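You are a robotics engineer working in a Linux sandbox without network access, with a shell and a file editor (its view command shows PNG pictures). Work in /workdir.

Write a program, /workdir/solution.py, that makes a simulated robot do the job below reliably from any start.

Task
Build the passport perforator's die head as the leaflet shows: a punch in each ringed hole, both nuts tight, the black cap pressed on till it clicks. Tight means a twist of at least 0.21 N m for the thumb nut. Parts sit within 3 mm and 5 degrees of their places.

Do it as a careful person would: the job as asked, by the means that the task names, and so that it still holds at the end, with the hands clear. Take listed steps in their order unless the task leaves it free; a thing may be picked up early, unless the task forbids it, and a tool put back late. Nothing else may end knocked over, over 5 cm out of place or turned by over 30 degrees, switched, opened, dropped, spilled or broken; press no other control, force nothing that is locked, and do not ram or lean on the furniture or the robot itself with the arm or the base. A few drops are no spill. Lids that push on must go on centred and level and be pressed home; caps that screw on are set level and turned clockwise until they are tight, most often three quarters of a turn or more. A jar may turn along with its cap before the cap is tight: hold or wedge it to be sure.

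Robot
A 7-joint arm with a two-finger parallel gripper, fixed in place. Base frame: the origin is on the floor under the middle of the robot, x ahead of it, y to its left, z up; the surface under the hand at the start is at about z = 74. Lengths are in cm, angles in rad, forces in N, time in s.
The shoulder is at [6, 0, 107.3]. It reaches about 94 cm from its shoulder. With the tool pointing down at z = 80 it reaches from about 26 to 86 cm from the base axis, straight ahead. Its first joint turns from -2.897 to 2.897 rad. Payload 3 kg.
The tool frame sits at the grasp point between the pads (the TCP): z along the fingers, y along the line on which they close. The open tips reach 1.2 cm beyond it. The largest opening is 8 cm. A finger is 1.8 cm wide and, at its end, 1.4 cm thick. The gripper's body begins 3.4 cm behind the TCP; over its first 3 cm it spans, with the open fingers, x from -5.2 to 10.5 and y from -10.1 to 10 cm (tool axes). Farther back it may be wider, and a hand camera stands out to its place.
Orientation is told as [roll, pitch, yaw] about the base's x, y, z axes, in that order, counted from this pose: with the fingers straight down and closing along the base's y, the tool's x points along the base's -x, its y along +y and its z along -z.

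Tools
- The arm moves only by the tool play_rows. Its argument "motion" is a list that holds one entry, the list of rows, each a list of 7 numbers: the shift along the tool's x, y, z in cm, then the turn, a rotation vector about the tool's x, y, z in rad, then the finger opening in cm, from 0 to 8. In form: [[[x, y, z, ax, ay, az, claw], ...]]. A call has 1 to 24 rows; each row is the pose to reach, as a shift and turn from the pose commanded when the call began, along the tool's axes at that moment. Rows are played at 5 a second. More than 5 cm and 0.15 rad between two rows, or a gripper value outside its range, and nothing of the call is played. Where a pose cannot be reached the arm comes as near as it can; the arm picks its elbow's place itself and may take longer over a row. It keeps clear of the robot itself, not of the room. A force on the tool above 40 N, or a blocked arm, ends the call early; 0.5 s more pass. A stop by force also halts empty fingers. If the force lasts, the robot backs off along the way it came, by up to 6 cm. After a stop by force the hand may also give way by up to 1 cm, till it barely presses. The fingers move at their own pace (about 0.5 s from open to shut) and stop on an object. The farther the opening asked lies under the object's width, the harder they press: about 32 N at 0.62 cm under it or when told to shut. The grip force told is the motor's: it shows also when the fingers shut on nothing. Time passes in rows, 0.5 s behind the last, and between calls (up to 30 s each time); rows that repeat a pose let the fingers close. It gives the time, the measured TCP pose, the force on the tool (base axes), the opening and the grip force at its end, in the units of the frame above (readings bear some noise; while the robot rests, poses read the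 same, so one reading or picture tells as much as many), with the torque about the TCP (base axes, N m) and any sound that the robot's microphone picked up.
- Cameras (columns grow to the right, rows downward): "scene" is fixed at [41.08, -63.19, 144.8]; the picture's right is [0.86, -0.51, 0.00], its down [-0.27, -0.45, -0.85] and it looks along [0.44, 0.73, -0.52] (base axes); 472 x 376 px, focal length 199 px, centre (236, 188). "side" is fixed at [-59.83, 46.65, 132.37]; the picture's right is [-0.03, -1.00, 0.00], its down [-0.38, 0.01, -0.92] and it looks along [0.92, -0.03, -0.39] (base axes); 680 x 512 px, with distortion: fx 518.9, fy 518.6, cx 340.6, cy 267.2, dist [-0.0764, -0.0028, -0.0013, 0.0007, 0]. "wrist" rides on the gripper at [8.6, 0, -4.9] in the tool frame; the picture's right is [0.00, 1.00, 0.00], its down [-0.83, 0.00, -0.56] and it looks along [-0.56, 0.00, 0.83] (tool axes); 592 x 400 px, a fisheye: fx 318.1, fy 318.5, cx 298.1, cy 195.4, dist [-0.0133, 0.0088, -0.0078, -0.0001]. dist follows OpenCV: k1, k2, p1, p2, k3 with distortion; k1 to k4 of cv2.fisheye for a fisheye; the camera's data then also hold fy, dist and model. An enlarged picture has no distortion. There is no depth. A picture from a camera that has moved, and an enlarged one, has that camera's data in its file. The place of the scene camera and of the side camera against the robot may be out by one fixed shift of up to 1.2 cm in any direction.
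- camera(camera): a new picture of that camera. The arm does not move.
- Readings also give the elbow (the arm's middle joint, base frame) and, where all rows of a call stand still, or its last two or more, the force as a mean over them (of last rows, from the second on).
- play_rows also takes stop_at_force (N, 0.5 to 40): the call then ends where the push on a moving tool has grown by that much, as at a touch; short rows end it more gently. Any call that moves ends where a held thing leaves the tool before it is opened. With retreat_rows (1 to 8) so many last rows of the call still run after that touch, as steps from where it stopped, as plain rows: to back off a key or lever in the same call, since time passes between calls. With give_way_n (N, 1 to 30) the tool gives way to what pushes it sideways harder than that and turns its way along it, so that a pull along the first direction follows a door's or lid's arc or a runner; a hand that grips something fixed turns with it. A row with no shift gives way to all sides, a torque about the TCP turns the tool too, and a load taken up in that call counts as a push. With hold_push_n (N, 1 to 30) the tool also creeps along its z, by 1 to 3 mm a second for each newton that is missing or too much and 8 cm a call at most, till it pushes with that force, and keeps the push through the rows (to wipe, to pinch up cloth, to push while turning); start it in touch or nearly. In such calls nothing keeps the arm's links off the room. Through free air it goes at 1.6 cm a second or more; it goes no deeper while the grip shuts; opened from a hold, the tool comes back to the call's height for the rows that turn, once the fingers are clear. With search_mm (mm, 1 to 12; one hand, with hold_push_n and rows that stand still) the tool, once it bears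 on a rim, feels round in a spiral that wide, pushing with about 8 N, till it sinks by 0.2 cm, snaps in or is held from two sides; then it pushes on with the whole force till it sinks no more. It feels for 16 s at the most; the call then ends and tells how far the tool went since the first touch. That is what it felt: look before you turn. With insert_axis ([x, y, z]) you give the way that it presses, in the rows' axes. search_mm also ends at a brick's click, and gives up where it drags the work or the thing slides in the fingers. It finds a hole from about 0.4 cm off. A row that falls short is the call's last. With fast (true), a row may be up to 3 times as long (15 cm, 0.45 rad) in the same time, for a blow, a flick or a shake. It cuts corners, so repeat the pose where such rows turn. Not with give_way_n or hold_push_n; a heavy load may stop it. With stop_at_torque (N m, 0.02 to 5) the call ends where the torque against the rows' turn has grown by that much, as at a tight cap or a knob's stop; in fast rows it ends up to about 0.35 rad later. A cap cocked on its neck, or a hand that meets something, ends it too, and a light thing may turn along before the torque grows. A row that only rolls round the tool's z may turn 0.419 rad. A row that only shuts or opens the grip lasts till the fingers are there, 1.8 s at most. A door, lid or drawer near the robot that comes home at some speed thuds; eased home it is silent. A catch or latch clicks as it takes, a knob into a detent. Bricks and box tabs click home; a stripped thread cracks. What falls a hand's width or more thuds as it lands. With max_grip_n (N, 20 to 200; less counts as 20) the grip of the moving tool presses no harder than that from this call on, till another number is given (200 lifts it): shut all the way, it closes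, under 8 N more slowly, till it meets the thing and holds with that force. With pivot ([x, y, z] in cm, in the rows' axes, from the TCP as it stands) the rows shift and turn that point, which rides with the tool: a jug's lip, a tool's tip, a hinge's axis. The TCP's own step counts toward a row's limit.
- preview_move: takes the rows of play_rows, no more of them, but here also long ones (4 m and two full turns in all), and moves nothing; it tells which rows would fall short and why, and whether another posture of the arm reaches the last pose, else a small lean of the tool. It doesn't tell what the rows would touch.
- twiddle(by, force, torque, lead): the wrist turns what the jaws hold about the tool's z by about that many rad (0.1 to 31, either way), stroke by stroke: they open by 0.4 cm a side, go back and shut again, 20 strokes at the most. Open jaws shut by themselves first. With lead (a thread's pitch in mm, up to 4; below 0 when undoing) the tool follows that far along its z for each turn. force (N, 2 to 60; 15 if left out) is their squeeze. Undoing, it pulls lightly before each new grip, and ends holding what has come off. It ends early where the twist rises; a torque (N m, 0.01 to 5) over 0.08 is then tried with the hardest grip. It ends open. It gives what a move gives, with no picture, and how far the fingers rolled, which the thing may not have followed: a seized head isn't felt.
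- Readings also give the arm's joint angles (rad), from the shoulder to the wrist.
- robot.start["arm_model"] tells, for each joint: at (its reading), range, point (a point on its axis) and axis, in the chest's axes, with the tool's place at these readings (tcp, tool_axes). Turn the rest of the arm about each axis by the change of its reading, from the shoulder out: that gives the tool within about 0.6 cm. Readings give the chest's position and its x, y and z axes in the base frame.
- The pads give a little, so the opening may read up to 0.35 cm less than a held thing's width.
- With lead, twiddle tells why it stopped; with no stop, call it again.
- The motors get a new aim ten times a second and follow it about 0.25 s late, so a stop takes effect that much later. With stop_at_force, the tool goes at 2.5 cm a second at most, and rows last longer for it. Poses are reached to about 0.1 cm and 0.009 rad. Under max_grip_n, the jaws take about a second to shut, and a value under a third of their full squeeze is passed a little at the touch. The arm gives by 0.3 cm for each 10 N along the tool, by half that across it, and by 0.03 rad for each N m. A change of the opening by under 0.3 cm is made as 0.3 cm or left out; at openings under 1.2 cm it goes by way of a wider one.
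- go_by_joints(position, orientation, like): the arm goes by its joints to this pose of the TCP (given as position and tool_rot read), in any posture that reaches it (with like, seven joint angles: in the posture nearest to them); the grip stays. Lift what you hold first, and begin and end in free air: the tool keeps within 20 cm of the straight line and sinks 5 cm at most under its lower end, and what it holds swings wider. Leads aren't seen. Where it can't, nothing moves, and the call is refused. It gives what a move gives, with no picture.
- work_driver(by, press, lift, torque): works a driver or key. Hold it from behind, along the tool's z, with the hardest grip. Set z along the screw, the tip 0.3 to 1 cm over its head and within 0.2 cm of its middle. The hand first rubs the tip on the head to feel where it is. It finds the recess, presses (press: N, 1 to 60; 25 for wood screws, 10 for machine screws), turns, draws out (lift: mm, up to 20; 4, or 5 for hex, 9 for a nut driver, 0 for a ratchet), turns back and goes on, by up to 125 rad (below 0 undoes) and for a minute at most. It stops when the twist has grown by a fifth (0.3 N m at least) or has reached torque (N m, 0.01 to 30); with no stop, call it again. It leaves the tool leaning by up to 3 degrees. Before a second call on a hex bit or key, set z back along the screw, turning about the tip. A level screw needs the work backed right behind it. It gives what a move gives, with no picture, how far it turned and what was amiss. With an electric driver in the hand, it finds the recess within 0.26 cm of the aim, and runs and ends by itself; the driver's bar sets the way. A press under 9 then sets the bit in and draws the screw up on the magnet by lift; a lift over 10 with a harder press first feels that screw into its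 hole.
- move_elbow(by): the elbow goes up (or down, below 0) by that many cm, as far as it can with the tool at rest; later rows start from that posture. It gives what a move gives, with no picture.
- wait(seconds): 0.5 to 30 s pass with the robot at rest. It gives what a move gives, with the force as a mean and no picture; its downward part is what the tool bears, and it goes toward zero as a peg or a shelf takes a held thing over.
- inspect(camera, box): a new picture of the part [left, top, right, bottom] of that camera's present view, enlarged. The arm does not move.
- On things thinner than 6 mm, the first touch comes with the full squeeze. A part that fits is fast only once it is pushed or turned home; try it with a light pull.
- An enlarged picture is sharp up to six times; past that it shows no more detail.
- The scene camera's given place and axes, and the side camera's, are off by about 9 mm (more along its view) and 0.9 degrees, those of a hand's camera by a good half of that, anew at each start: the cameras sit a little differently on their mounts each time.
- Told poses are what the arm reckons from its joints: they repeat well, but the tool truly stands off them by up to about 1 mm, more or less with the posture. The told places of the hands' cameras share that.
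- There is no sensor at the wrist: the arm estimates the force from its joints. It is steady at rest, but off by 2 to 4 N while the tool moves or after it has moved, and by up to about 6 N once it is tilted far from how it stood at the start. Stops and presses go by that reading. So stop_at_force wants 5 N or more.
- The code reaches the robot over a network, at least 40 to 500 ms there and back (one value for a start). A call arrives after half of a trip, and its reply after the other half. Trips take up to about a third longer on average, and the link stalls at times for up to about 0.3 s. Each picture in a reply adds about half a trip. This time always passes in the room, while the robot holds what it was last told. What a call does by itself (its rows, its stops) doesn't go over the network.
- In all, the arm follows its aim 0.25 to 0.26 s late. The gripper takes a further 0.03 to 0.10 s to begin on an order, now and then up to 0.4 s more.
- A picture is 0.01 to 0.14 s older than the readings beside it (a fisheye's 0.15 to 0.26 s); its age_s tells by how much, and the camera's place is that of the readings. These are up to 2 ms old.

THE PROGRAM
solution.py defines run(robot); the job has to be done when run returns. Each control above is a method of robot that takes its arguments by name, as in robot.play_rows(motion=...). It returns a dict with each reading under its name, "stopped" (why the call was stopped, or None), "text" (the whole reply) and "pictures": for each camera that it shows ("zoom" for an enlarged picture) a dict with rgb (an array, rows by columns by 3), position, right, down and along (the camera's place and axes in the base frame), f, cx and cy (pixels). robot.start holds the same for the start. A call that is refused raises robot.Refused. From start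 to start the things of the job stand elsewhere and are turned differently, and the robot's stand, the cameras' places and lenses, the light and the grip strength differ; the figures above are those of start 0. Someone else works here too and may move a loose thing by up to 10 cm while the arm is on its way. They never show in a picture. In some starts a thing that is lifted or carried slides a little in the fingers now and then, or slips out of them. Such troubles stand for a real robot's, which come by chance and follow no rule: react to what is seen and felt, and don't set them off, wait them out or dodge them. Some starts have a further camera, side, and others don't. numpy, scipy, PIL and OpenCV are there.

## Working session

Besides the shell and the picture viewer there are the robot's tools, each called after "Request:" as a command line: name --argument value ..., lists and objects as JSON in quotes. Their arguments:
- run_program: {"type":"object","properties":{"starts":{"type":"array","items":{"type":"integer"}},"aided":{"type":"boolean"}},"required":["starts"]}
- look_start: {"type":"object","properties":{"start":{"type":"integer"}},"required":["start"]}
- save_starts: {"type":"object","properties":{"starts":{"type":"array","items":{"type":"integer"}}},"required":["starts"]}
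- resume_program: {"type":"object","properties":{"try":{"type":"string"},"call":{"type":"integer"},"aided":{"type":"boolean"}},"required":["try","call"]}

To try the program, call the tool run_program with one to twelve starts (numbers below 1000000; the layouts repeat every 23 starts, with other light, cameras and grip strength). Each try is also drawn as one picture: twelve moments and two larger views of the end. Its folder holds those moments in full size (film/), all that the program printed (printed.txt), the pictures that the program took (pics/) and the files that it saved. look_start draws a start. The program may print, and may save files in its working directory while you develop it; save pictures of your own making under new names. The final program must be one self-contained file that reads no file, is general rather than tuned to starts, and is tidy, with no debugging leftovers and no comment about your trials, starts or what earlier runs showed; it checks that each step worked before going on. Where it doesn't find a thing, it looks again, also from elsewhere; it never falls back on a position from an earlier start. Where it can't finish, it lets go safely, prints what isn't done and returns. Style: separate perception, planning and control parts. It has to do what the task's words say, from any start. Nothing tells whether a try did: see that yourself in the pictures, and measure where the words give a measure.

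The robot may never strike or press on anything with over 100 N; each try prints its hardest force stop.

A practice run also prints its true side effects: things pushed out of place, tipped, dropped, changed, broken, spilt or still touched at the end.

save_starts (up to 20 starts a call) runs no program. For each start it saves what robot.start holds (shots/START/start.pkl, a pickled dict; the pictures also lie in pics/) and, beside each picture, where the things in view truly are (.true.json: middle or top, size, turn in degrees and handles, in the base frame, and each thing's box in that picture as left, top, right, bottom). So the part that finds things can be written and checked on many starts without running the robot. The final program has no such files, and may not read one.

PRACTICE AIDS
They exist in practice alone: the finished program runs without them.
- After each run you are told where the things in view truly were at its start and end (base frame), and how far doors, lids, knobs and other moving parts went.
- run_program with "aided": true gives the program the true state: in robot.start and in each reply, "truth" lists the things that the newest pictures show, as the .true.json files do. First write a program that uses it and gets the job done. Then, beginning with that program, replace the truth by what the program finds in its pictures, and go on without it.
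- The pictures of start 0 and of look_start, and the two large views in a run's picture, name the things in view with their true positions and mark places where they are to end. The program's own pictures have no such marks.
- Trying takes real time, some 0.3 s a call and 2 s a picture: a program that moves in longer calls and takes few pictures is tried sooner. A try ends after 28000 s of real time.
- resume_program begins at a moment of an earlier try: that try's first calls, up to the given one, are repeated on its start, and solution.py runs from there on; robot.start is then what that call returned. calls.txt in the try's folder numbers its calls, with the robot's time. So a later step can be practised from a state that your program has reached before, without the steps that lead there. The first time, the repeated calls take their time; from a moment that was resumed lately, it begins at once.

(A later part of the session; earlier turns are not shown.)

```bash
cd /workdir; cat src/00_head.py src/10_geometry.py src/20_parts.py src/30_views.py
```

```text
"""Builds the passport perforator's die head.

Perception fits models of the parts to the wrist camera's pictures, planning finds grasps and
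paths that keep clear of the other things, and control carries the leaflet's steps out and
checks each of them.
"""
import copy
import itertools
from collections import Counter
from dataclasses import dataclass
from functools import partial

import cv2
import numpy as np
from scipy.linalg import block_diag
from scipy.ndimage import gaussian_filter1d, maximum_filter
from scipy.optimize import least_squares
from scipy.spatial import ConvexHull, cKDTree
from scipy.spatial.transform import Rotation

# =====================================================================================
# Geometry (cm, rad)
# =====================================================================================

UP = np.array([0.0, 0.0, 1.0])
FINGERS_DOWN = np.diag([-1.0, 1.0, -1.0])


def turn(vector):
    """The rotation matrix of a rotation vector."""
    return cv2.Rodrigues(np.asarray(vector, float))[0]


def turn_vector(matrix):
    return Rotation.from_matrix(matrix).as_rotvec()


def unit(vectors):
    return vectors / (np.linalg.norm(vectors, axis=-1, keepdims=True) + 1e-12)


def wrap(angle, middle=0.0, period=2 * np.pi):
    return (angle - middle + period / 2) % period - period / 2 + middle


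class Pose:
    """A rigid transform; calling it maps points."""

    def __init__(self, p=(0, 0, 0), R=None):
        self.p = np.array(p, float)
        self.R = np.eye(3) if R is None else np.array(R, float)

    @classmethod
    def of(cls, vector):
        """From a shift and a rotation vector."""
        return cls(vector[:3], turn(vector[3:6]))

    @classmethod
    def level(cls, x, y, z, yaw=0.0):
        return cls((x, y, z), turn(yaw * UP))

    def __matmul__(self, other):
        return Pose(self(other.p), self.R @ other.R)

    def __call__(self, points):
        return np.asarray(points) @ self.R.T + self.p

    def inverse(self):
        return Pose(-self.R.T @ self.p, self.R.T)

    def squared(self):
        """With the rounding errors taken out of its axes."""
        return Pose(self.p, Rotation.from_matrix(self.R).as_matrix())

    def shifted(self, shift):
        return Pose(self.p + shift, self.R)

    def raised(self, height):
        return self.shifted(height * UP)

    def nudged(self, vector):
        """Shifted and turned about its own origin, along the parent frame's axes."""
        return Pose(self.p + vector[:3], turn(vector[3:6]) @ self.R)

    def toward(self, other, share):
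        step = np.r_[other.p - self.p, turn_vector(other.R @ self.R.T)]
        return self.nudged(step * share)

    def distance(self, other):
        return np.linalg.norm(self.p - other.p)

    def angle(self, other):
        return np.arccos(np.clip((np.trace(self.R.T @ other.R) - 1) / 2, -1, 1))

    @property
    def yaw(self):
        return np.arctan2(self.R[1, 0], self.R[0, 0])

    @property
    def tilt(self):
        return np.arccos(np.clip(self.R[2, 2], -1, 1))


def hand_axes(yaw, pitch=0.0, roll=0.0):
    """Tool axes; at yaw 0 the camera is on the -x side, and a pitch above 0 lifts it."""
    return turn(yaw * UP) @ turn((roll, pitch, 0)) @ FINGERS_DOWN


def hand_yaw(axes):
    return np.arctan2(-axes[1, 0] - axes[0, 1], axes[1, 1] - axes[0, 0])


def hand_angles(axes):
    """Yaw, pitch and roll of tool axes: the inverse of hand_axes."""
    yaw = hand_yaw(axes)
    roll, pitch, _ = turn_vector(turn(-yaw * UP) @ axes @ FINGERS_DOWN)
    return yaw, pitch, roll
# =====================================================================================
# The parts and the hand: solids for planning, edges for seeing
# =====================================================================================

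TABLE = 74.0


def crossing(points, rays, axis, low, high):
    """Where rays enter and leave the layer between two values of one coordinate."""
    slope = np.where(abs(rays[:, axis]) < 1e-9, 1e-9, rays[:, axis])
    a, b = (low - points[:, axis]) / slope, (high - points[:, axis]) / slope
    return np.minimum(a, b), np.maximum(a, b)


class Box:
    """A solid with faces along the axes."""

    def __init__(self, xs, ys, zs):
        self.low, self.high = np.sort([xs, ys, zs], axis=1).T.astype(float)

    def grown(self, margin):
        return Box(*np.c_[self.low - margin, self.high + margin])

    def corners(self):
        return np.array(list(itertools.product(*zip(self.low, self.high))))

    def surface(self, spacing):
        ticks = [np.linspace(a, b, int((b - a) / spacing) + 2) for a, b in zip(self.low, self.high)]
        grid = np.stack(np.meshgrid(*ticks), -1).reshape(-1, 3)
        return grid[((grid == self.low) | (grid == self.high)).any(1)]

    def distance(self, points):
        return np.linalg.norm(np.maximum(np.maximum(self.low - points, points - self.high), 0), axis=-1)

    def blocks(self, points, rays, margin):
        layers = np.array([crossing(points, rays, k, self.low[k] - margin, self.high[k] + margin) for k in range(3)])
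        return np.maximum(layers[:, 0].max(0), 0) < np.minimum(layers[:, 1].min(0), 1)

    def silhouette(self, eye):
        return []


class Cylinder:
    """An upright solid cylinder."""

    def __init__(self, radius, bottom, top, x=0.0, y=0.0):
        self.radius, self.bottom, self.top, self.centre = radius, bottom, top, np.array([x, y])

    def grown(self, margin):
        return Cylinder(self.radius + margin, self.bottom - margin, self.top + margin, *self.centre)

    def surface(self, spacing):
        rings = [(self.radius, z) for z in np.linspace(self.bottom, self.top, int((self.top - self.bottom) / spacing) + 2)]
        rings += [(r, z) for r in np.arange(0, self.radius, spacing) for z in (self.bottom, self.top)]
        return np.vstack([circle(r, z, *self.centre, count=int(9 * r / spacing) + 2)[0] for r, z in rings])

    def distance(self, points):
        outward = np.linalg.norm(points[..., :2] - self.centre, axis=-1) - self.radius
        upward = np.maximum(self.bottom - points[..., 2], points[..., 2] - self.top)
        return np.hypot(np.maximum(outward, 0), np.maximum(upward, 0))

    def blocks(self, points, rays, margin):
        enter, leave = crossing(points, rays, 2, self.bottom - margin, self.top + margin)
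        off, flat = points[:, :2] - self.centre, rays[:, :2]
        a, b = (flat * flat).sum(1) + 1e-12, (off * flat).sum(1)
        root = np.sqrt(np.maximum(b * b - a * ((off * off).sum(1) - (self.radius + margin) ** 2), 0))
        return np.maximum(np.maximum(enter, (-b - root) / a), 0) < np.minimum(np.minimum(leave, (root - b) / a), 1)

    def silhouette(self, eye):
        """The two lines in which the wall ends as seen from an eye, with fewer points if they are seen end-on."""
        off = eye[:2] - self.centre
        side = np.arccos(min(1, self.radius / (np.linalg.norm(off) + 1e-9)))
        spacing = max(0.16, 0.055 * abs(eye[2] - self.top) / (np.linalg.norm(off) + 1e-9))
        lines = []
        for angle in np.arctan2(off[1], off[0]) + np.array([-side, side]):
            x, y = self.centre + self.radius * np.array([np.cos(angle), np.sin(angle)])
            lines.append(line((x, y, self.bottom), (x, y, self.top), spacing))
        return lines


def circle(radius, z, x=0.0, y=0.0, count=None):
    """Points on a level circle, and its direction at each."""
    angles = np.linspace(0, 2 * np.pi, count or int(8 + 24 * radius), endpoint=False)
    cos, sin = np.cos(angles), np.sin(angles)
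    return np.c_[x + radius * cos, y + radius * sin, z + 0 * cos], np.c_[-sin, cos, 0 * cos]


def line(start, end, spacing=0.4):
    """Points on a line, and its direction at each."""
    start, span = np.array(start, float), np.subtract(end, start)
    count = int(np.linalg.norm(span) / spacing) + 1
    return start + span * (np.arange(count)[:, None] + 0.5) / count, np.tile(unit(span), (count, 1))


def rectangle(half_x, half_y, z, x=0.0, y=0.0):
    corners = [(x + i * half_x, y + j * half_y, z) for i, j in ((1, 1), (-1, 1), (-1, -1), (1, -1))]
    return [line(corners[k - 1], corners[k]) for k in range(4)]


def joined(curves):
    return np.vstack([points for points, _ in curves]), np.vstack([ways for _, ways in curves])


class Shape:
    """A kind of thing, with its origin in the middle of its underside.

    `top` are the edges that show from above, `edges` the further ones; `paint` tells how well
    colours suit it, as a number from 0 to 1.
    """

    def __init__(self, name, solids, top=(), edges=(), paint=None, spacing=0.4, count=1):
        self.name, self.solids, self.paint, self.count = name, solids, paint, count
        self.top, self.edges = list(top), list(top) + list(edges)
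        self.cloud = np.vstack([solid.surface(spacing) for solid in solids])
        self.core = np.vstack([solid.grown(-0.14).surface(spacing) for solid in solids])
        self.bounds = Box(*np.c_[self.cloud.min(0), self.cloud.max(0)])
        self.height = self.bounds.high[2]
        self.radius = np.linalg.norm(self.cloud[:, :2], axis=1).max()
        self.round = all(isinstance(solid, Cylinder) for solid in solids)

    def blocks(self, points, eye, margin):
        return np.any([solid.blocks(points, eye - points, margin) for solid in self.solids], axis=0)

    def outline(self, eye):
        """The edge points that show from an eye, and the edges' directions."""
        points, ways = joined(self.edges + [curve for solid in self.solids for curve in solid.silhouette(eye)])
        seen = ~self.blocks(points, eye, -0.012)
        return points[seen], ways[seen]


@dataclass(eq=False)
class Thing:
    shape: Shape
    pose: Pose

    @property
    def middle(self):
        return self.pose(UP * self.shape.height / 2)

    def cloud(self):
        return self.pose(self.shape.cloud)

    def reached(self, points, depth):
        """Whether any of the points lies that deep in the thing."""
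        local = self.pose.inverse()(points)
        return any(solid.grown(-depth).distance(local).min() == 0 for solid in self.shape.solids)

    def hides(self, points, eye, margin=-0.012):
        back = self.pose.inverse()
        return self.shape.blocks(back(points), back(eye), margin)


class Group:
    """Things that move as one, seen as one shape with the origin of the first."""

    name, paint, round = "stack", None, False

    def __init__(self, things):
        self.members = [Thing(thing.shape, things[0].pose.inverse() @ thing.pose) for thing in things]
        self.radius, self.height = things[0].shape.radius, things[0].shape.height

    def outline(self, eye):
        curves = [(member.pose, member.shape.outline(member.pose.inverse()(eye))) for member in self.members]
        points, ways = joined([(pose(points), ways @ pose.R.T) for pose, (points, ways) in curves])
        seen = ~np.any([member.hides(points, eye) for member in self.members], axis=0)
        return points[seen], ways[seen]


def ramp(value, low, high):
    return np.clip((value - low) / (high - low), 0, 1)


def painted(*colour, hue=0.3, gloss=0.0):
    """Tells how well colours match this one, give or take some hue; a glossy one varies more in brightness."""
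    def match(rgb):
        ratios = np.log((rgb + 8.0) / (np.array(colour, np.float32) + 8.0))
        return ramp(np.ptp(ratios, axis=-1), 2 * hue, hue) * ramp(abs(ratios.mean(-1)) - gloss, 0.8, 0.45)
    return match


TABLE_COLOUR = (200, 175, 135)
TABLE_PAINT = painted(*TABLE_COLOUR, hue=0.08, gloss=0.4)
POSTS = (-7.0, 7.0)
POST_TOP = 9.0
SHANK = 2.8
PLATE_LENGTH, PLATE_WIDTH = 16.6, 5.6
HOLES = [(2.1 * i, 1.8 * j) for i in range(-2, 3) for j in (-1, 0, 1)]
RINGED_HOLES = [(2.1 * i, 1.8 * j) for i in range(-2, 3) for j in (-1, 0, 1) if (i + j) % 2]


def plate(name, thickness, paint, top=(), edges=(), solids=()):
    half_x, half_y = PLATE_LENGTH / 2, PLATE_WIDTH / 2
    top = [*rectangle(half_x, half_y, thickness), *(circle(0.445, thickness, x) for x in POSTS), *top]
    body = Box((-half_x, half_x), (-half_y, half_y), (0, thickness))
    return Shape(name, [body, *solids], top, [*rectangle(half_x, half_y, 0), *edges], paint)


SHOE = Shape("die shoe",
             [Box((-8.97, 8.97), (-3.97, 3.97), (0, 1.8)), *(Cylinder(0.39, 1.8, 8.85, x) for x in POSTS)],
             rectangle(8.97, 3.97, 1.8),
             [*rectangle(8.97, 3.97, 0), *(circle(r, z, x) for x in POSTS for r, z in ((0.39, 1.8), (0.39, 8.85), (0.3, POST_TOP)))],
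             painted(119, 113, 105))
DIE_PLATE = plate("die plate", 0.6, painted(46, 53, 70, gloss=0.25), *([circle(0.325, z, *hole) for hole in HOLES] for z in (0.6, 0)))
HOLDER = plate("punch holder", 1.0, painted(212, 156, 60),
               [circle(0.754 if hole in RINGED_HOLES else 0.325, 1.0, *hole) for hole in HOLES],
               [circle(r, 1.0, *hole) for hole in RINGED_HOLES for r in (0.325, 0.462)])
BACKING_PLATE = plate("backing plate", 0.6, painted(82, 152, 83), edges=[circle(0.8, 0.6), circle(0.8, 1.55), circle(0.65, 1.7)],
                      solids=[Cylinder(0.8, 0.6, 1.55)])
SPRING = Shape("spring", [Cylinder(1.0, 0, 2.5)], [circle(1.0, 2.5), circle(0.45, 2.5)], [circle(1.0, 0), circle(0.45, 0)],
               painted(186, 72, 58), count=2)
PUNCH = Shape("punch", [Cylinder(0.3, 0, SHANK), Cylinder(0.64, SHANK, 3.8)], [circle(0.62, 3.8)], [circle(0.64, SHANK)],
              painted(165, 156, 144, hue=0.115, gloss=0.1), count=8)
EMPTY_HOLE = Shape("empty hole", [Box((-0.3, 0.3), (-0.3, 0.3), (-0.5, -0.1))], [circle(0.325, 0), circle(0.462, 0)])
NUT = Shape("thumb nut", [Cylinder(0.8, 0, 0.5), Cylinder(1.39, 0.5, 1.5)], [circle(1.39, 1.5), circle(0.425, 1.5)],
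            [circle(1.39, 0.5), circle(0.8, 0), circle(0.425, 0)], painted(150, 108, 36, gloss=0.45), count=2)
CAP = Shape("cap", [Cylinder(1.4, 0, 1.6), Cylinder(0.6, 1.6, 1.9)], [circle(1.4, 1.6)], [circle(1.4, 0)], painted(73, 66, 60))

BLOCK = Shape("punch block", [Box((-7.2, 7.2), (-3.6, 3.6), (0, 2.4))],
              [*rectangle(7.2, 3.6, 2.4), *(circle(0.33, 2.4, x, y) for x in (-5.4, -1.8, 1.8, 5.4) for y in (-2, 2))],
              rectangle(7.2, 3.6, 0), painted(74, 68, 64), 0.6)
REST = Shape("plate rest",
             [*(Box((x - 0.6, x + 0.6), (-12.5, 12.5), (0, 1.4)) for x in (-6.2, 6.2)),
              *(Box((-5.6, 5.6), (y - 0.8, y + 0.8), (0, 0.6)) for y in (-10.5, 10.5))],
             [*rectangle(0.6, 12.5, 1.4, -6.2), *rectangle(0.6, 12.5, 1.4, 6.2),
              *rectangle(5.6, 0.8, 0.6, 0, -10.5), *rectangle(5.6, 0.8, 0.6, 0, 10.5)])
LEAFLET_LEAN = np.radians(30)
LEAFLET = Shape("leaflet", [Box((-21, 21), (0, 0.4), (0.5, 30.5)), Box((-21, 21), (0.4, 17), (2, 11))], [],
                [line((-21, 0, 0.5), (21, 0, 0.5), 1), *(line((x, 0, 0.5), (x, 0, 24), 0.5) for x in (-21, 21))], spacing=1.2)

PLATES = (DIE_PLATE, HOLDER, BACKING_PLATE)
REVERSIBLE = (SPRING, DIE_PLATE)


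def alike(pose, shape, turns=36):
    """The poses in which a part looks the same as in this one."""
    sides = [pose] + [pose @ Pose(shape.height * UP, turn((np.pi, 0, 0)))] * (shape in REVERSIBLE)
    yaws = np.linspace(0, 2 * np.pi, turns if shape.round else 2, endpoint=False)
    return [side @ Pose.level(0, 0, 0, yaw) for side in sides for yaw in yaws]


@dataclass(eq=False)
class Seat:
    """Where a part goes on its base, how far over that it begins to engage and from how high it may drop home."""
    shape: Shape
    base: Shape
    place: tuple
    entry: float
    drop: float

    def pose(self, base):
        return base.pose @ Pose(self.place)

    def holds(self, thing, base):
        """Whether a part of the right shape sits here."""
        return thing.shape is self.shape and any(
            np.linalg.norm((thing.pose.p - pose.p) * [1, 1, 0.6]) < 0.3 and thing.pose.angle(pose) < 0.15
            for pose in alike(self.pose(base), self.shape))


ASSEMBLY = [[Seat(DIE_PLATE, SHOE, (0, 0, 1.8), 7.2, 1.5)],
            [Seat(SPRING, SHOE, (x, 0, 2.4), 6.6, 2.4) for x in POSTS],
            [Seat(HOLDER, SHOE, (0, 0, 4.9), 4.1, 0.6)],
            [Seat(PUNCH, HOLDER, (x, y, -1.8), SHANK, 1.5) for x, y in RINGED_HOLES],
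            [Seat(BACKING_PLATE, SHOE, (0, 0, 6.9), 2.1, 0.15)],
            [Seat(NUT, SHOE, (x, 0, 8.25), 0.75, 0.0) for x in POSTS],
            [Seat(CAP, BACKING_PLATE, (0, 0, 0.7), 1.0, 0.0)]]
SEATS = [seat for group in ASSEMBLY for seat in group]
NICHES = SEATS + [Seat(PUNCH, HOLDER, (*hole, -1.8), SHANK, 1.5) for hole in HOLES if hole not in RINGED_HOLES]

CAMERA_PLACE = np.array([8.6, 0, -4.9])
CAMERA_AHEAD = np.array([-0.5625, 0, 0.8268])
CAMERA_SLANT = 0.597


def finger_boxes(gap):
    """The fingers in the tool's frame at an opening; the tips come first."""
    steps = [(0.9, 0.0, 1.45, -0.6, 1.2), (1.0, 0.3, 2.0, -1.4, -0.6), (1.1, 0.3, 2.8, -3.4, -1.4)]
    return [Box((-half, half), (side * (gap / 2 + inner), side * (gap / 2 + outer)), (top, bottom))
            for half, inner, outer, top, bottom in steps for side in (-1, 1)]


def finger_fronts(gap):
    """The edges that the finger tips turn to the camera, in the tool's frame."""
    ends = [((0.1, 0.93), (0.85, 0.93)), ((0.92, -0.4), (0.92, 0.85)), ((1.415, -0.4), (1.415, 0.7))]
    edges = [line(*((0.958, side * (gap / 2 + y), z) for y, z in pair), 0.12) for pair in ends for side in (-1, 1)]
    return Shape("fingers", finger_boxes(gap)[:2], edges)


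HAND_BOXES = [Box((-2.2, 2.2), (-10.2, 10.2), (-5.2, -3.4)), Box((-3.3, 3.3), (-10.4, 10.4), (-10.6, -5.2)),
              Box((-5.3, -2.2), (-3.5, 3.5), (-10.6, -4.3)), Box((7.2, 11.4), (-2.2, 2.2), (-9.2, -4.4)),
              Box((3.0, 10.0), (-2.0, 2.0), (-12.0, -7.0)), Box((-5.5, 5.5), (-5.5, 5.5), (-27.0, -10.6))]


# =====================================================================================
# Perception
# =====================================================================================


class Mount:
    """Where the wrist camera sits on the tool, and the factors that take out its colour cast."""

    def __init__(self, tool, picture):
        axes = np.array([picture["right"], picture["down"], picture["along"]]).T
        self.nominal = tool.inverse() @ Pose(picture["position"], Rotation.from_matrix(axes).as_matrix())
        self.pose = self.nominal
        self.lens = Lens(picture)
        self.balance = np.ones(3, np.float32)


class Lens:
    """Maps between a picture's pixels and directions in the camera's frame."""

    def __init__(self, picture):
        self.focal = np.array([picture["f"], picture.get("fy", picture["f"])])
        self.centre = np.array([picture["cx"], picture["cy"]])
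        self.size = np.array(picture["rgb"].shape[1::-1])
        self.fisheye = np.array(picture["dist"]) if picture.get("model") == "fisheye" else None

    def pixels(self, points):
        side, depth = points[..., :2], points[..., 2:]
        if self.fisheye is None:
            return side / np.maximum(depth, 1e-3) * self.focal + self.centre
        radius = np.hypot(side[..., :1], side[..., 1:]) + 1e-9
        angle = np.minimum(np.arctan2(radius, depth), 1.4)
        bent = angle * np.polyval([*self.fisheye[::-1], 1], angle * angle)
        return side * (bent / radius) * self.focal + self.centre

    def rays(self, pixels):
        flat = (pixels - self.centre) / self.focal
        if self.fisheye is not None:
            flat = cv2.fisheye.undistortPoints(flat[None], np.eye(3), self.fisheye)[0]
        return unit(np.c_[flat, np.ones(len(flat))])

    def covers(self, pixels, border=3):
        return ((pixels >= border) & (pixels < self.size - 1 - border)).all(-1)


class Outlook:
    """What the wrist camera can see from a pose of the hand, past the fingers and their load."""

    def __init__(self, tool, gap, mount, load=None):
        self.tool, self.gap, self.mount, self.lens = tool, gap, mount, mount.lens
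        self.carried = [Thing(load.thing.shape, tool @ load.grip)] if load else []

    @property
    def camera(self):
        return self.tool @ self.mount.pose

    def pixels(self, points):
        return self.lens.pixels(self.camera.inverse()(points))

    def shows(self, points, shape=None):
        """Which points are in the picture; a load doesn't hide those of its own shape."""
        local = self.tool.inverse()(points)
        hidden = [box.blocks(local, self.mount.pose.p - local, -0.03) for box in finger_boxes(self.gap) + HAND_BOXES[:1]]
        hidden += [thing.hides(points, self.camera.p, 0.08) for thing in self.carried if thing.shape is not shape]
        return self.lens.covers(self.pixels(points)) & ~np.any(hidden, axis=0) & (points[:, 2] > TABLE - 0.6)


class View(Outlook):
    """An outlook with its picture."""

    def __init__(self, picture, *outlook):
        super().__init__(*outlook)
        self.rgb = np.ascontiguousarray(picture["rgb"])
        self.lens = Lens(picture)

    def cover(self, clouds):
        """A mask of the pixels that convex bodies cover, each given by points."""
        mask = np.zeros(self.rgb.shape[:2], np.uint8)
        for local in map(self.camera.inverse(), clouds):
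            ahead = local[unit(local)[:, 2] > 0.3]
            if len(ahead):
                corners = unit(ahead[cv2.convexHull((ahead[:, :2] / ahead[:, 2:]).astype(np.float32), returnPoints=False)[:, 0]])
                rim = np.linspace(corners, np.roll(corners, -1, axis=0), 10, axis=1).reshape(-1, 3)
                cv2.fillPoly(mask, [np.rint(self.lens.pixels(rim)).astype(np.int32)], 1)
        return mask

    def uncovered(self, things=()):
        """A mask of the pixels that neither the hand nor the things cover."""
        fingers = [self.tool(box.grown(0.25).surface(0.5)) for box in finger_boxes(self.gap)]
        return 1 - self.cover(fingers + [thing.cloud() for thing in [*things, *self.carried]])

    def without(self, things, table):
        """A copy of the view in which all that the things, the table or the room account for has the table's colour."""
        colours = self.rgb * self.mount.balance
        known = np.maximum(TABLE_PAINT(colours), 1 - cv2.erode(self.cover([table.cloud]), np.ones((15, 15), np.uint8)))
        solids = [(thing, solid) for thing in things for solid in thing.shape.solids]
        for thing, solid in sorted(solids, key=lambda pair: pair[0].pose(pair[1].surface(2.0))[:, 2].max()):
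            paint, margin = thing.shape.paint, 1.0 if thing.shape is LEAFLET else 0.2
            inside, near = (self.cover([thing.pose(solid.grown(grow).surface(1.0))]) > 0 for grow in (-0.15, margin))
            known[inside] = 0
            known[near] = np.max([known[near], *(paint(colours[near] * light) for light in (0.8, 1.8))], axis=0) if paint else 1
        view = copy.copy(self)
        view.rgb = np.clip(self.rgb + (TABLE_COLOUR - colours) / self.mount.balance * known[..., None], 0, 255).astype(np.uint8)
        return view


def match_features(views):
    """Rays to the same spots in pairs of views: the two views' numbers and the two rays."""
    sift, matcher = cv2.SIFT_create(500, contrastThreshold=0.02), cv2.BFMatcher()
    found = []
    for view in views:
        keys, looks = sift.detectAndCompute(view.rgb, view.uncovered())
        found.append((view.lens.rays(np.array([key.pt for key in keys]) - 0.25), looks) if len(keys) > 8 else None)
    matches = []
    for i, j in itertools.combinations(range(len(views)), 2):
        if found[i] and found[j] and 5 < views[i].camera.distance(views[j].camera) < 36:
            pairs = matcher.knnMatch(found[i][1], found[j][1], k=2)
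            matches += [(i, j, *found[i][0][best.queryIdx], *found[j][0][best.trainIdx])
                        for best, second in pairs if best.distance < 0.7 * second.distance]
    matches = np.array(matches).reshape(-1, 8)
    return matches[:, 0].astype(int), matches[:, 1].astype(int), matches[:, 2:5], matches[:, 5:]


def calibrate(mount, views):
    """Sets the mount so that matched rays meet, those to the floor at its height; returns the spots where they do."""
    first, second, first_rays, second_rays = match_features(views)

    def triangulate(change):
        cameras = [view.tool @ mount.nominal @ Pose.of(change) for view in views]
        places, axes = np.array([c.p for c in cameras]), np.array([c.R for c in cameras])
        a = np.einsum("nij,nj->ni", axes[first], first_rays)
        b = np.einsum("nij,nj->ni", axes[second], second_rays)
        base, normal = places[second] - places[first], np.cross(a, b)
        spread = np.hypot(*(np.linalg.norm(np.cross(base, ray), axis=1) for ray in (a, b)))
        depth = (np.cross(base, b) * normal).sum(1) / (normal * normal).sum(1)
        miss = (base * normal).sum(1) / spread * mount.lens.focal[0]
        return miss, depth, places[first] + a * depth[:, None]

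    def errors(change):
        miss, _, spots = triangulate(change)
        return np.r_[miss[use], 0.35 * spots[on_floor, 2], 0.3 * change / doubt]

    change = np.zeros(6)
    doubt = np.array([1, 1, 1, 0.02, 0.02, 0.02])
    for scale in (4.0, 1.2, 0.5):
        miss, depth, spots = triangulate(change)
        use = (abs(miss) < 4 * scale) & (depth > 5)
        on_floor = use & (abs(spots[:, 2]) < 3 + 2 * scale)
        change = least_squares(errors, change, loss="cauchy", f_scale=scale, x_scale=doubt).x
    mount.pose = mount.nominal @ Pose.of(change)
    miss, depth, spots = triangulate(change)
    return spots[(abs(miss) < 0.8) & (depth > 5)]
```

```bash
cd /workdir; cat src/35_fit.py src/40_detect.py
```

```text
def edge_field(rgb):
    """For each pixel, how clearly an edge runs there: the doubled angle's cosine and sine."""
    smooth = cv2.GaussianBlur(rgb.astype(np.float32), (0, 0), 0.7)
    dx, dy = (cv2.Sobel(smooth, -1, *order, scale=1 / 8) for order in ((1, 0), (0, 1)))
    total = np.ones((1, 3), np.float32)
    xx, yy, xy = (cv2.transform(product, total) for product in (dx * dx, dy * dy, dx * dy))
    level = 2 * cv2.GaussianBlur(xx + yy, (0, 0), 2.0) + 12.0
    return cv2.merge([(xx - yy) / level, 2 * xy / level])


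def sample(image, pixels, method=cv2.INTER_LINEAR):
    """The image's values at a table of pixels."""
    return cv2.remap(image, pixels.astype(np.float32), None, method)


class Sighting:
    """A thing's edges as one view would show them, less what the hand and other things hide."""

    def __init__(self, view, shape, pose, others):
        self.view, self.shape, self.pose = view, shape, pose
        self.others = [other for other in others if other.pose.distance(pose) < other.shape.radius + shape.radius + 12]
        eye = view.camera.p
        points, ways = shape.outline(pose.inverse()(eye))
        world = pose(points)
        seen = self.shows(world)
        self.share = seen.mean()
        self.points = points[seen]
        self.pixels = view.pixels(world[seen])
        self.along = unit(view.pixels(pose(self.points + 0.01 * ways[seen])) - self.pixels)
        self.across = np.c_[-self.along[:, 1], self.along[:, 0]]
        self.scale = view.lens.focal[0] / np.linalg.norm(pose(UP * shape.height / 2) - eye)

    def shows(self, points):
        hidden = [other.hides(points, self.view.camera.p) for other in self.others]
        return self.view.shows(points, self.shape) & ~np.any(hidden, axis=0)

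    def colours(self, points):
        """The picture's colours at those of the points that show."""
        columns, rows = np.rint(self.view.pixels(points[self.shows(points)])).astype(int).T
        return self.view.rgb[rows, columns] * self.view.mount.balance

    def agreement(self, shifts, turns, blur):
        """For each nudge of the pose, the summed edge response; edges are smeared by blur (cm)."""
        back = self.view.camera.inverse()
        arms = (self.points @ self.pose.R.T) @ (back.R @ turns).transpose(0, 2, 1)
        pixels = self.view.lens.pixels(arms + back(self.pose.p + shifts)[:, None])
        low = np.clip(self.pixels.min(0) - 4 * blur * self.scale - 12, 0, None).astype(int)
        high = (self.pixels.max(0) + 4 * blur * self.scale + 12).astype(int)
        shrink = max(1, int(blur * self.scale / 1.5))
        crop = self.view.rgb[low[1]:high[1], low[0]:high[0]]
        crop = cv2.resize(crop, None, fx=1 / shrink, fy=1 / shrink, interpolation=cv2.INTER_AREA)
        smear = max(0.5, blur * self.scale / shrink)
        field = cv2.GaussianBlur(edge_field(crop), (0, 0), smear) * np.hypot(1, smear / 0.9)
        found = sample(field, (pixels - low + 0.5) / shrink - 0.5)
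        x, y = self.across.T
        return np.minimum(found[..., 0] * (x * x - y * y) + found[..., 1] * (2 * x * y), 1).sum(1)

    def nearest_edges(self, reach):
        """For each point, whether the picture has an edge within reach (cm), and its pixel."""
        span = max(2.5, reach * self.scale)
        steps = np.arange(-np.ceil(span) - 3, np.ceil(span) + 3.1, 0.5)
        across = self.pixels[:, None] + steps[:, None] * self.across[:, None]
        profile = sum(sample(self.view.rgb, across + k * self.along[:, None], cv2.INTER_CUBIC).astype(np.float32)
                      for k in (-1.5, -0.5, 0.5, 1.5)) / 4
        slope = np.linalg.norm(gaussian_filter1d(profile, 1.9, axis=1, order=1), axis=2) * 2
        before, here, after = slope[:, :-2], slope[:, 1:-1], slope[:, 2:]
        merit = ((here >= before) & (here > after) & (here > 2)) * np.sqrt(here) * np.exp(-1.4 * (steps[1:-1] / span) ** 2)
        best = np.arange(len(merit)), merit.argmax(1)
        bend = np.minimum(before[best] - 2 * here[best] + after[best], -1e-6)
        offsets = steps[1:-1][best[1]] + 0.25 * (before[best] - after[best]) / bend
        return merit[best] > 0, self.pixels + offsets[:, None] * self.across

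    def equations(self, reach):
        """A row for each edge found: how its miss grows with nudges of the thing and the mount, and the miss."""
        found, edges = self.nearest_edges(reach)
        camera = self.view.camera
        local = camera.inverse()(self.pose(self.points))
        moved = np.array([self.view.lens.pixels(local + 1e-3 * axis) for axis in np.eye(3)])
        pull = ((moved - self.pixels) * self.across).sum(2).T / 1e-3
        push = pull @ camera.R.T
        misses = ((self.pixels - edges) * self.across).sum(1)
        rows = np.c_[push, np.cross(self.points @ self.pose.R.T, push), -pull, np.cross(pull, local), misses]
        return rows[found] / (0.3 + 0.25 * reach * self.scale)


def robust_step(slopes, misses, start):
    """The step that shrinks most misses and keeps start + step small."""
    step = np.zeros(len(start))
    for _ in range(4):
        weights = 0.25 / (1 + (misses + slopes @ step) ** 2)
        weighted = slopes.T * weights
        step = -np.linalg.solve(weighted @ slopes + np.eye(len(start)), weighted @ misses + start)
    return step


class Matcher:
    """Fits a shape to views.

    A doubt is six spreads: shifts and turns along the given axes, about a pivot that lies by
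    the given offset from the thing's origin.
    """

    def __init__(self, shape, views, others=(), axes=np.eye(3), pivot=np.zeros(3)):
        self.shape, self.views, self.others = shape, views, others
        self.axes = np.kron(np.eye(2), axes)
        self.axes[:3, 3:] = np.cross(pivot, axes.T).T

    def sightings(self, pose):
        middle = pose(UP * self.shape.height / 2)
        near = [view for view in self.views
                if view.lens.covers(view.pixels(middle), -self.shape.radius * view.lens.focal[0] / view.camera.distance(pose))]
        found = [Sighting(view, self.shape, pose, self.others) for view in near]
        found = sorted((s for s in found if len(s.points) > 7), key=lambda s: -s.scale * s.share)
        return found[:7]

    def evidence(self, pose):
        """How many outline points the views bear out, and how many they should show."""
        sightings = self.sightings(pose)
        found = sum(s.agreement(np.zeros((1, 3)), np.eye(3)[None], 0.03)[0] for s in sightings)
        return found, sum(len(s.points) for s in sightings) + 5

    def best(self, poses):
        """The pose that accounts for most edges, earlier ones first, and its support, from about 0 to 1."""
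        found, expected = np.array([self.evidence(pose) for pose in poses]).T
        k = np.argmax(found - 0.3 * expected - 0.01 * expected.max() * np.arange(len(poses)))
        return poses[k], found[k] / expected[k]

    def paint(self, pose):
        """How much of the thing's body shows in its colour."""
        colours = np.vstack([np.zeros((0, 3))] + [s.colours(pose(self.shape.core)) for s in self.sightings(pose)])
        return self.shape.paint(colours).sum() / (len(colours) + 5) if self.shape.paint else 1.0

    def search(self, pose, doubt, tries=400):
        """The best pose within a few doubts: rounds of ever closer random nudges."""
        random = np.random.default_rng(0)
        doubt = np.array(doubt, float)
        lever = max(self.shape.radius, self.shape.height / 2)
        size = max(doubt[:3].max(), lever * doubt[3:].max() / 2)
        best, share = np.zeros((1, 6)), 1.0
        while share * size > 0.05:
            centre = pose.nudged(self.axes @ best[0])
            sightings = self.sightings(centre)
            nudges = np.vstack([best, best[np.arange(tries) % len(best)] + random.normal(size=(tries, 6)) * doubt * share])
            nudges = np.clip(nudges, -3 * doubt, 3 * doubt)
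            relative = (nudges - best[0]) @ self.axes.T
            turns = Rotation.from_rotvec(relative[:, 3:]).as_matrix()
            score = sum((s.agreement(relative[:, :3], turns, 0.45 * share * size + 0.03) for s in sightings), np.zeros(len(nudges)))
            best = nudges[np.argsort(-score, kind="stable")[:12]]
            share *= 0.62
        return pose.nudged(self.axes @ best[0])

    def equations(self, pose, reach):
        return np.vstack([np.zeros((0, 13))] + [s.equations(reach) for s in self.sightings(pose)])

    def refine(self, pose, doubt, reaches=(0.15, 0.08, 0.04), start=None):
        """The pose that lays the outline on the nearest edges; the doubt counts from the given pose."""
        basis = self.axes * np.array(doubt, float)
        nudge = np.zeros(6)
        if start is not None:
            nudge = np.linalg.pinv(basis) @ np.r_[start.p - pose.p, turn_vector(start.R @ pose.R.T)]
        for reach in reaches:
            rows = self.equations(pose.nudged(basis @ nudge), reach)
            nudge += robust_step(rows[:, :6] @ basis, rows[:, 12], nudge)
        return pose.nudged(basis @ nudge)

    def fit(self, pose, doubt):
        """The fitted pose and its support."""
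        return self.best([self.refine(pose, doubt, start=start) for start in (pose, self.search(pose, doubt))])


def adjust(mount, views, things, doubt):
    """Corrects the mount, by the fingers and by things that stand on the table, and the things' places with it."""
    level = np.array([0.3, 0.3, 0, 0, 0, 0.03])
    fingers = finger_fronts(views[0].gap)
    for reach in (0.35, 0.25, 0.15, 0.1, 0.06):
        blocks = [Matcher(thing.shape, views, [t for t in things if t is not thing]).equations(thing.pose, reach)
                  for thing in things]
        on_hand = np.vstack([Sighting(view, fingers, view.tool, []).equations(min(reach, 0.2)) for view in views[::2]])
        rows = np.vstack(blocks + [on_hand])
        slopes = np.c_[rows[:, 6:12] * doubt, block_diag(*(block[:, :6] * level for block in blocks), on_hand[:, :0])]
        steps = robust_step(slopes, rows[:, 12], np.zeros(slopes.shape[1])).reshape(-1, 6)
        mount.pose = mount.pose @ Pose.of(steps[0] * doubt)
        for thing, step in zip(things, steps[1:]):
            thing.pose = thing.pose.nudged(step * level)
class Overview:
    """The views laid over each other on level planes above a floor: edges at a plane's height coincide."""

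    CELL = 0.2
    HEIGHTS = (0.7, 1.6, 2.45, 3.7)

    def __init__(self, views, low, high, hiding=(), floor=TABLE):
        self.origin, self.floor = np.array(low, float), floor
        self.size = tuple(int(n) for n in (np.array(high) - low) / self.CELL)
        self.edges = np.zeros((len(self.HEIGHTS), *self.size[::-1], 3), np.float32)
        self.colour = np.zeros((*self.size[::-1], 4), np.float32)
        for view in views:
            self.add(view, hiding)
        self.coverage = self.colour[..., 3]
        self.colour = self.colour[..., :3] / (self.coverage[..., None] + 1e-3) * views[0].mount.balance
        self.edges = self.edges[..., :2] / (self.edges[..., 2:] + 0.6)

    def add(self, view, hiding):
        foot, above = view.camera.p[:2], view.camera.p[2] - self.floor
        half = 300
        cell = 1.15 * above / half
        offsets = np.stack(np.meshgrid(*[np.arange(-half, half + 1, 10) * cell] * 2), -1)
        coarse = view.pixels(np.dstack([foot + offsets, np.full(offsets.shape[:2], self.floor)]))
        grid = np.stack(np.meshgrid(*[np.arange(2 * half + 1, dtype=np.float32) / 10] * 2), -1)
        pixels = sample(coarse.astype(np.float32), grid)
        plan = sample(view.rgb, pixels, cv2.INTER_CUBIC)
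        weight = cv2.erode(sample(view.uncovered(hiding), pixels, cv2.INTER_NEAREST), np.ones((9, 9), np.uint8))
        weight = weight * ramp(np.hypot(*(grid * 10 - half).T), half, 0.6 * half).astype(np.float32)
        edges = cv2.GaussianBlur(np.dstack([edge_field(plan) * weight[..., None], weight]), (0, 0), 0.7)

        def laid(image, height):
            zoom = cell * (1 - height / above) / self.CELL
            shift = (foot - self.origin) / self.CELL - zoom * half
            return cv2.warpAffine(image, np.c_[zoom * np.eye(2), shift], self.size)

        for plane, height in zip(self.edges, self.HEIGHTS):
            plane += laid(edges, height)
        self.colour += laid(np.dstack([plan * weight[..., None], weight]), 1.2)

    def response(self, planes, curves, pose, coarseness):
        """At each cell, how well the curves' edges show, turned as in the pose and set there."""
        points, ways = joined(curves)
        points, ways = pose(points), unit((ways @ pose.R.T)[:, :2])
        levels = abs(points[:, 2:] - self.HEIGHTS).argmin(1)
        half = int(abs(points[:, :2]).max() / (self.CELL * coarseness)) + 2
        kernels = np.zeros((len(planes), 2, 2 * half + 1, 2 * half + 1), np.float32)
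        cells = points[:, :2] / (self.CELL * coarseness) + half
        for corner in itertools.product((0, 1), repeat=2):
            near = np.floor(cells).astype(int) + corner
            share = (1 - abs(cells - near)).prod(1) / len(points)
            np.add.at(kernels, (levels, 0, *near.T[::-1]), share * (ways[:, 1] ** 2 - ways[:, 0] ** 2))
            np.add.at(kernels, (levels, 1, *near.T[::-1]), share * -2 * ways[:, 0] * ways[:, 1])
        return coarseness * sum(cv2.filter2D(planes[level][k], -1, kernels[level, k]) for level in set(levels) for k in (0, 1))

    def spread(self, plane, shape, pose, coarseness):
        """At each cell, a plane's mean under the shape, turned as in the pose and set there."""
        outline = pose(shape.cloud)[:, :2] * 0.85 / (self.CELL * coarseness)
        half = int(abs(outline).max()) + 1
        kernel = np.zeros((2 * half + 1,) * 2, np.float32)
        cv2.fillConvexPoly(kernel, cv2.convexHull(np.rint(outline + half).astype(np.int32)), 1)
        return cv2.filter2D(plane, -1, kernel / kernel.sum())

    def candidates(self, shape, postures, count, taken, table):
        """The likeliest poses of a shape in any of the postures, over the table and away from things already found."""
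        coarseness = 1 if shape.radius < 3 else 2
        unexplained = 1 - self.footprints(taken)
        planes = [[shrunk(plane[..., k] * unexplained, coarseness) for k in (0, 1)] for plane in self.edges]
        paint = shape.paint and shape.paint(shrunk(self.colour, coarseness)).astype(np.float32)
        best, choice = -1, 0
        for k, (pose, curves) in enumerate(postures):
            score = self.response(planes, curves, pose, coarseness)
            too_thin = shape is PUNCH and pose.tilt < 0.5 and pose.p[2] > -1
            if shape.paint and not too_thin:
                score *= 0.15 + 0.85 * self.spread(paint, shape, pose, coarseness)
            choice, best = np.where(score > best, k, choice), np.maximum(score, best)
        rows, columns = np.nonzero((best == maximum_filter(best, 7)) & (best > 0.02))
        places = self.origin + (np.c_[columns, rows] * coarseness + (coarseness - 1) / 2) * self.CELL
        order = [k for k in np.argsort(-best[rows, columns]) if table.inset(places[k]) > -1.5][:count]
        return [postures[choice[rows[k], columns[k]]][0].shifted((*places[k], self.floor)) for k in order]

    def table_colour(self):
        """The colour of the table top, which is the large bright area."""
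        colours = self.colour[self.coverage > 0.5]
        brightness = colours.sum(1)
        return np.median(colours[brightness > np.percentile(brightness, 70)], axis=0)

    def footprints(self, things):
        """A mask of the cells where the things rise over the floor."""
        mask = np.zeros(self.size[::-1], np.float32)
        for points in (thing.pose(solid.surface(0.6)) for thing in things for solid in thing.shape.solids):
            if points[:, 2].max() > self.floor + 0.3:
                cv2.fillConvexPoly(mask, cv2.convexHull(np.rint((points[:, :2] - self.origin) / self.CELL).astype(np.int32)), 1)
        return cv2.dilate(mask, np.ones((3, 3), np.uint8))


def shrunk(image, factor):
    return image if factor == 1 else cv2.resize(image, None, fx=1 / factor, fy=1 / factor, interpolation=cv2.INTER_AREA)
```

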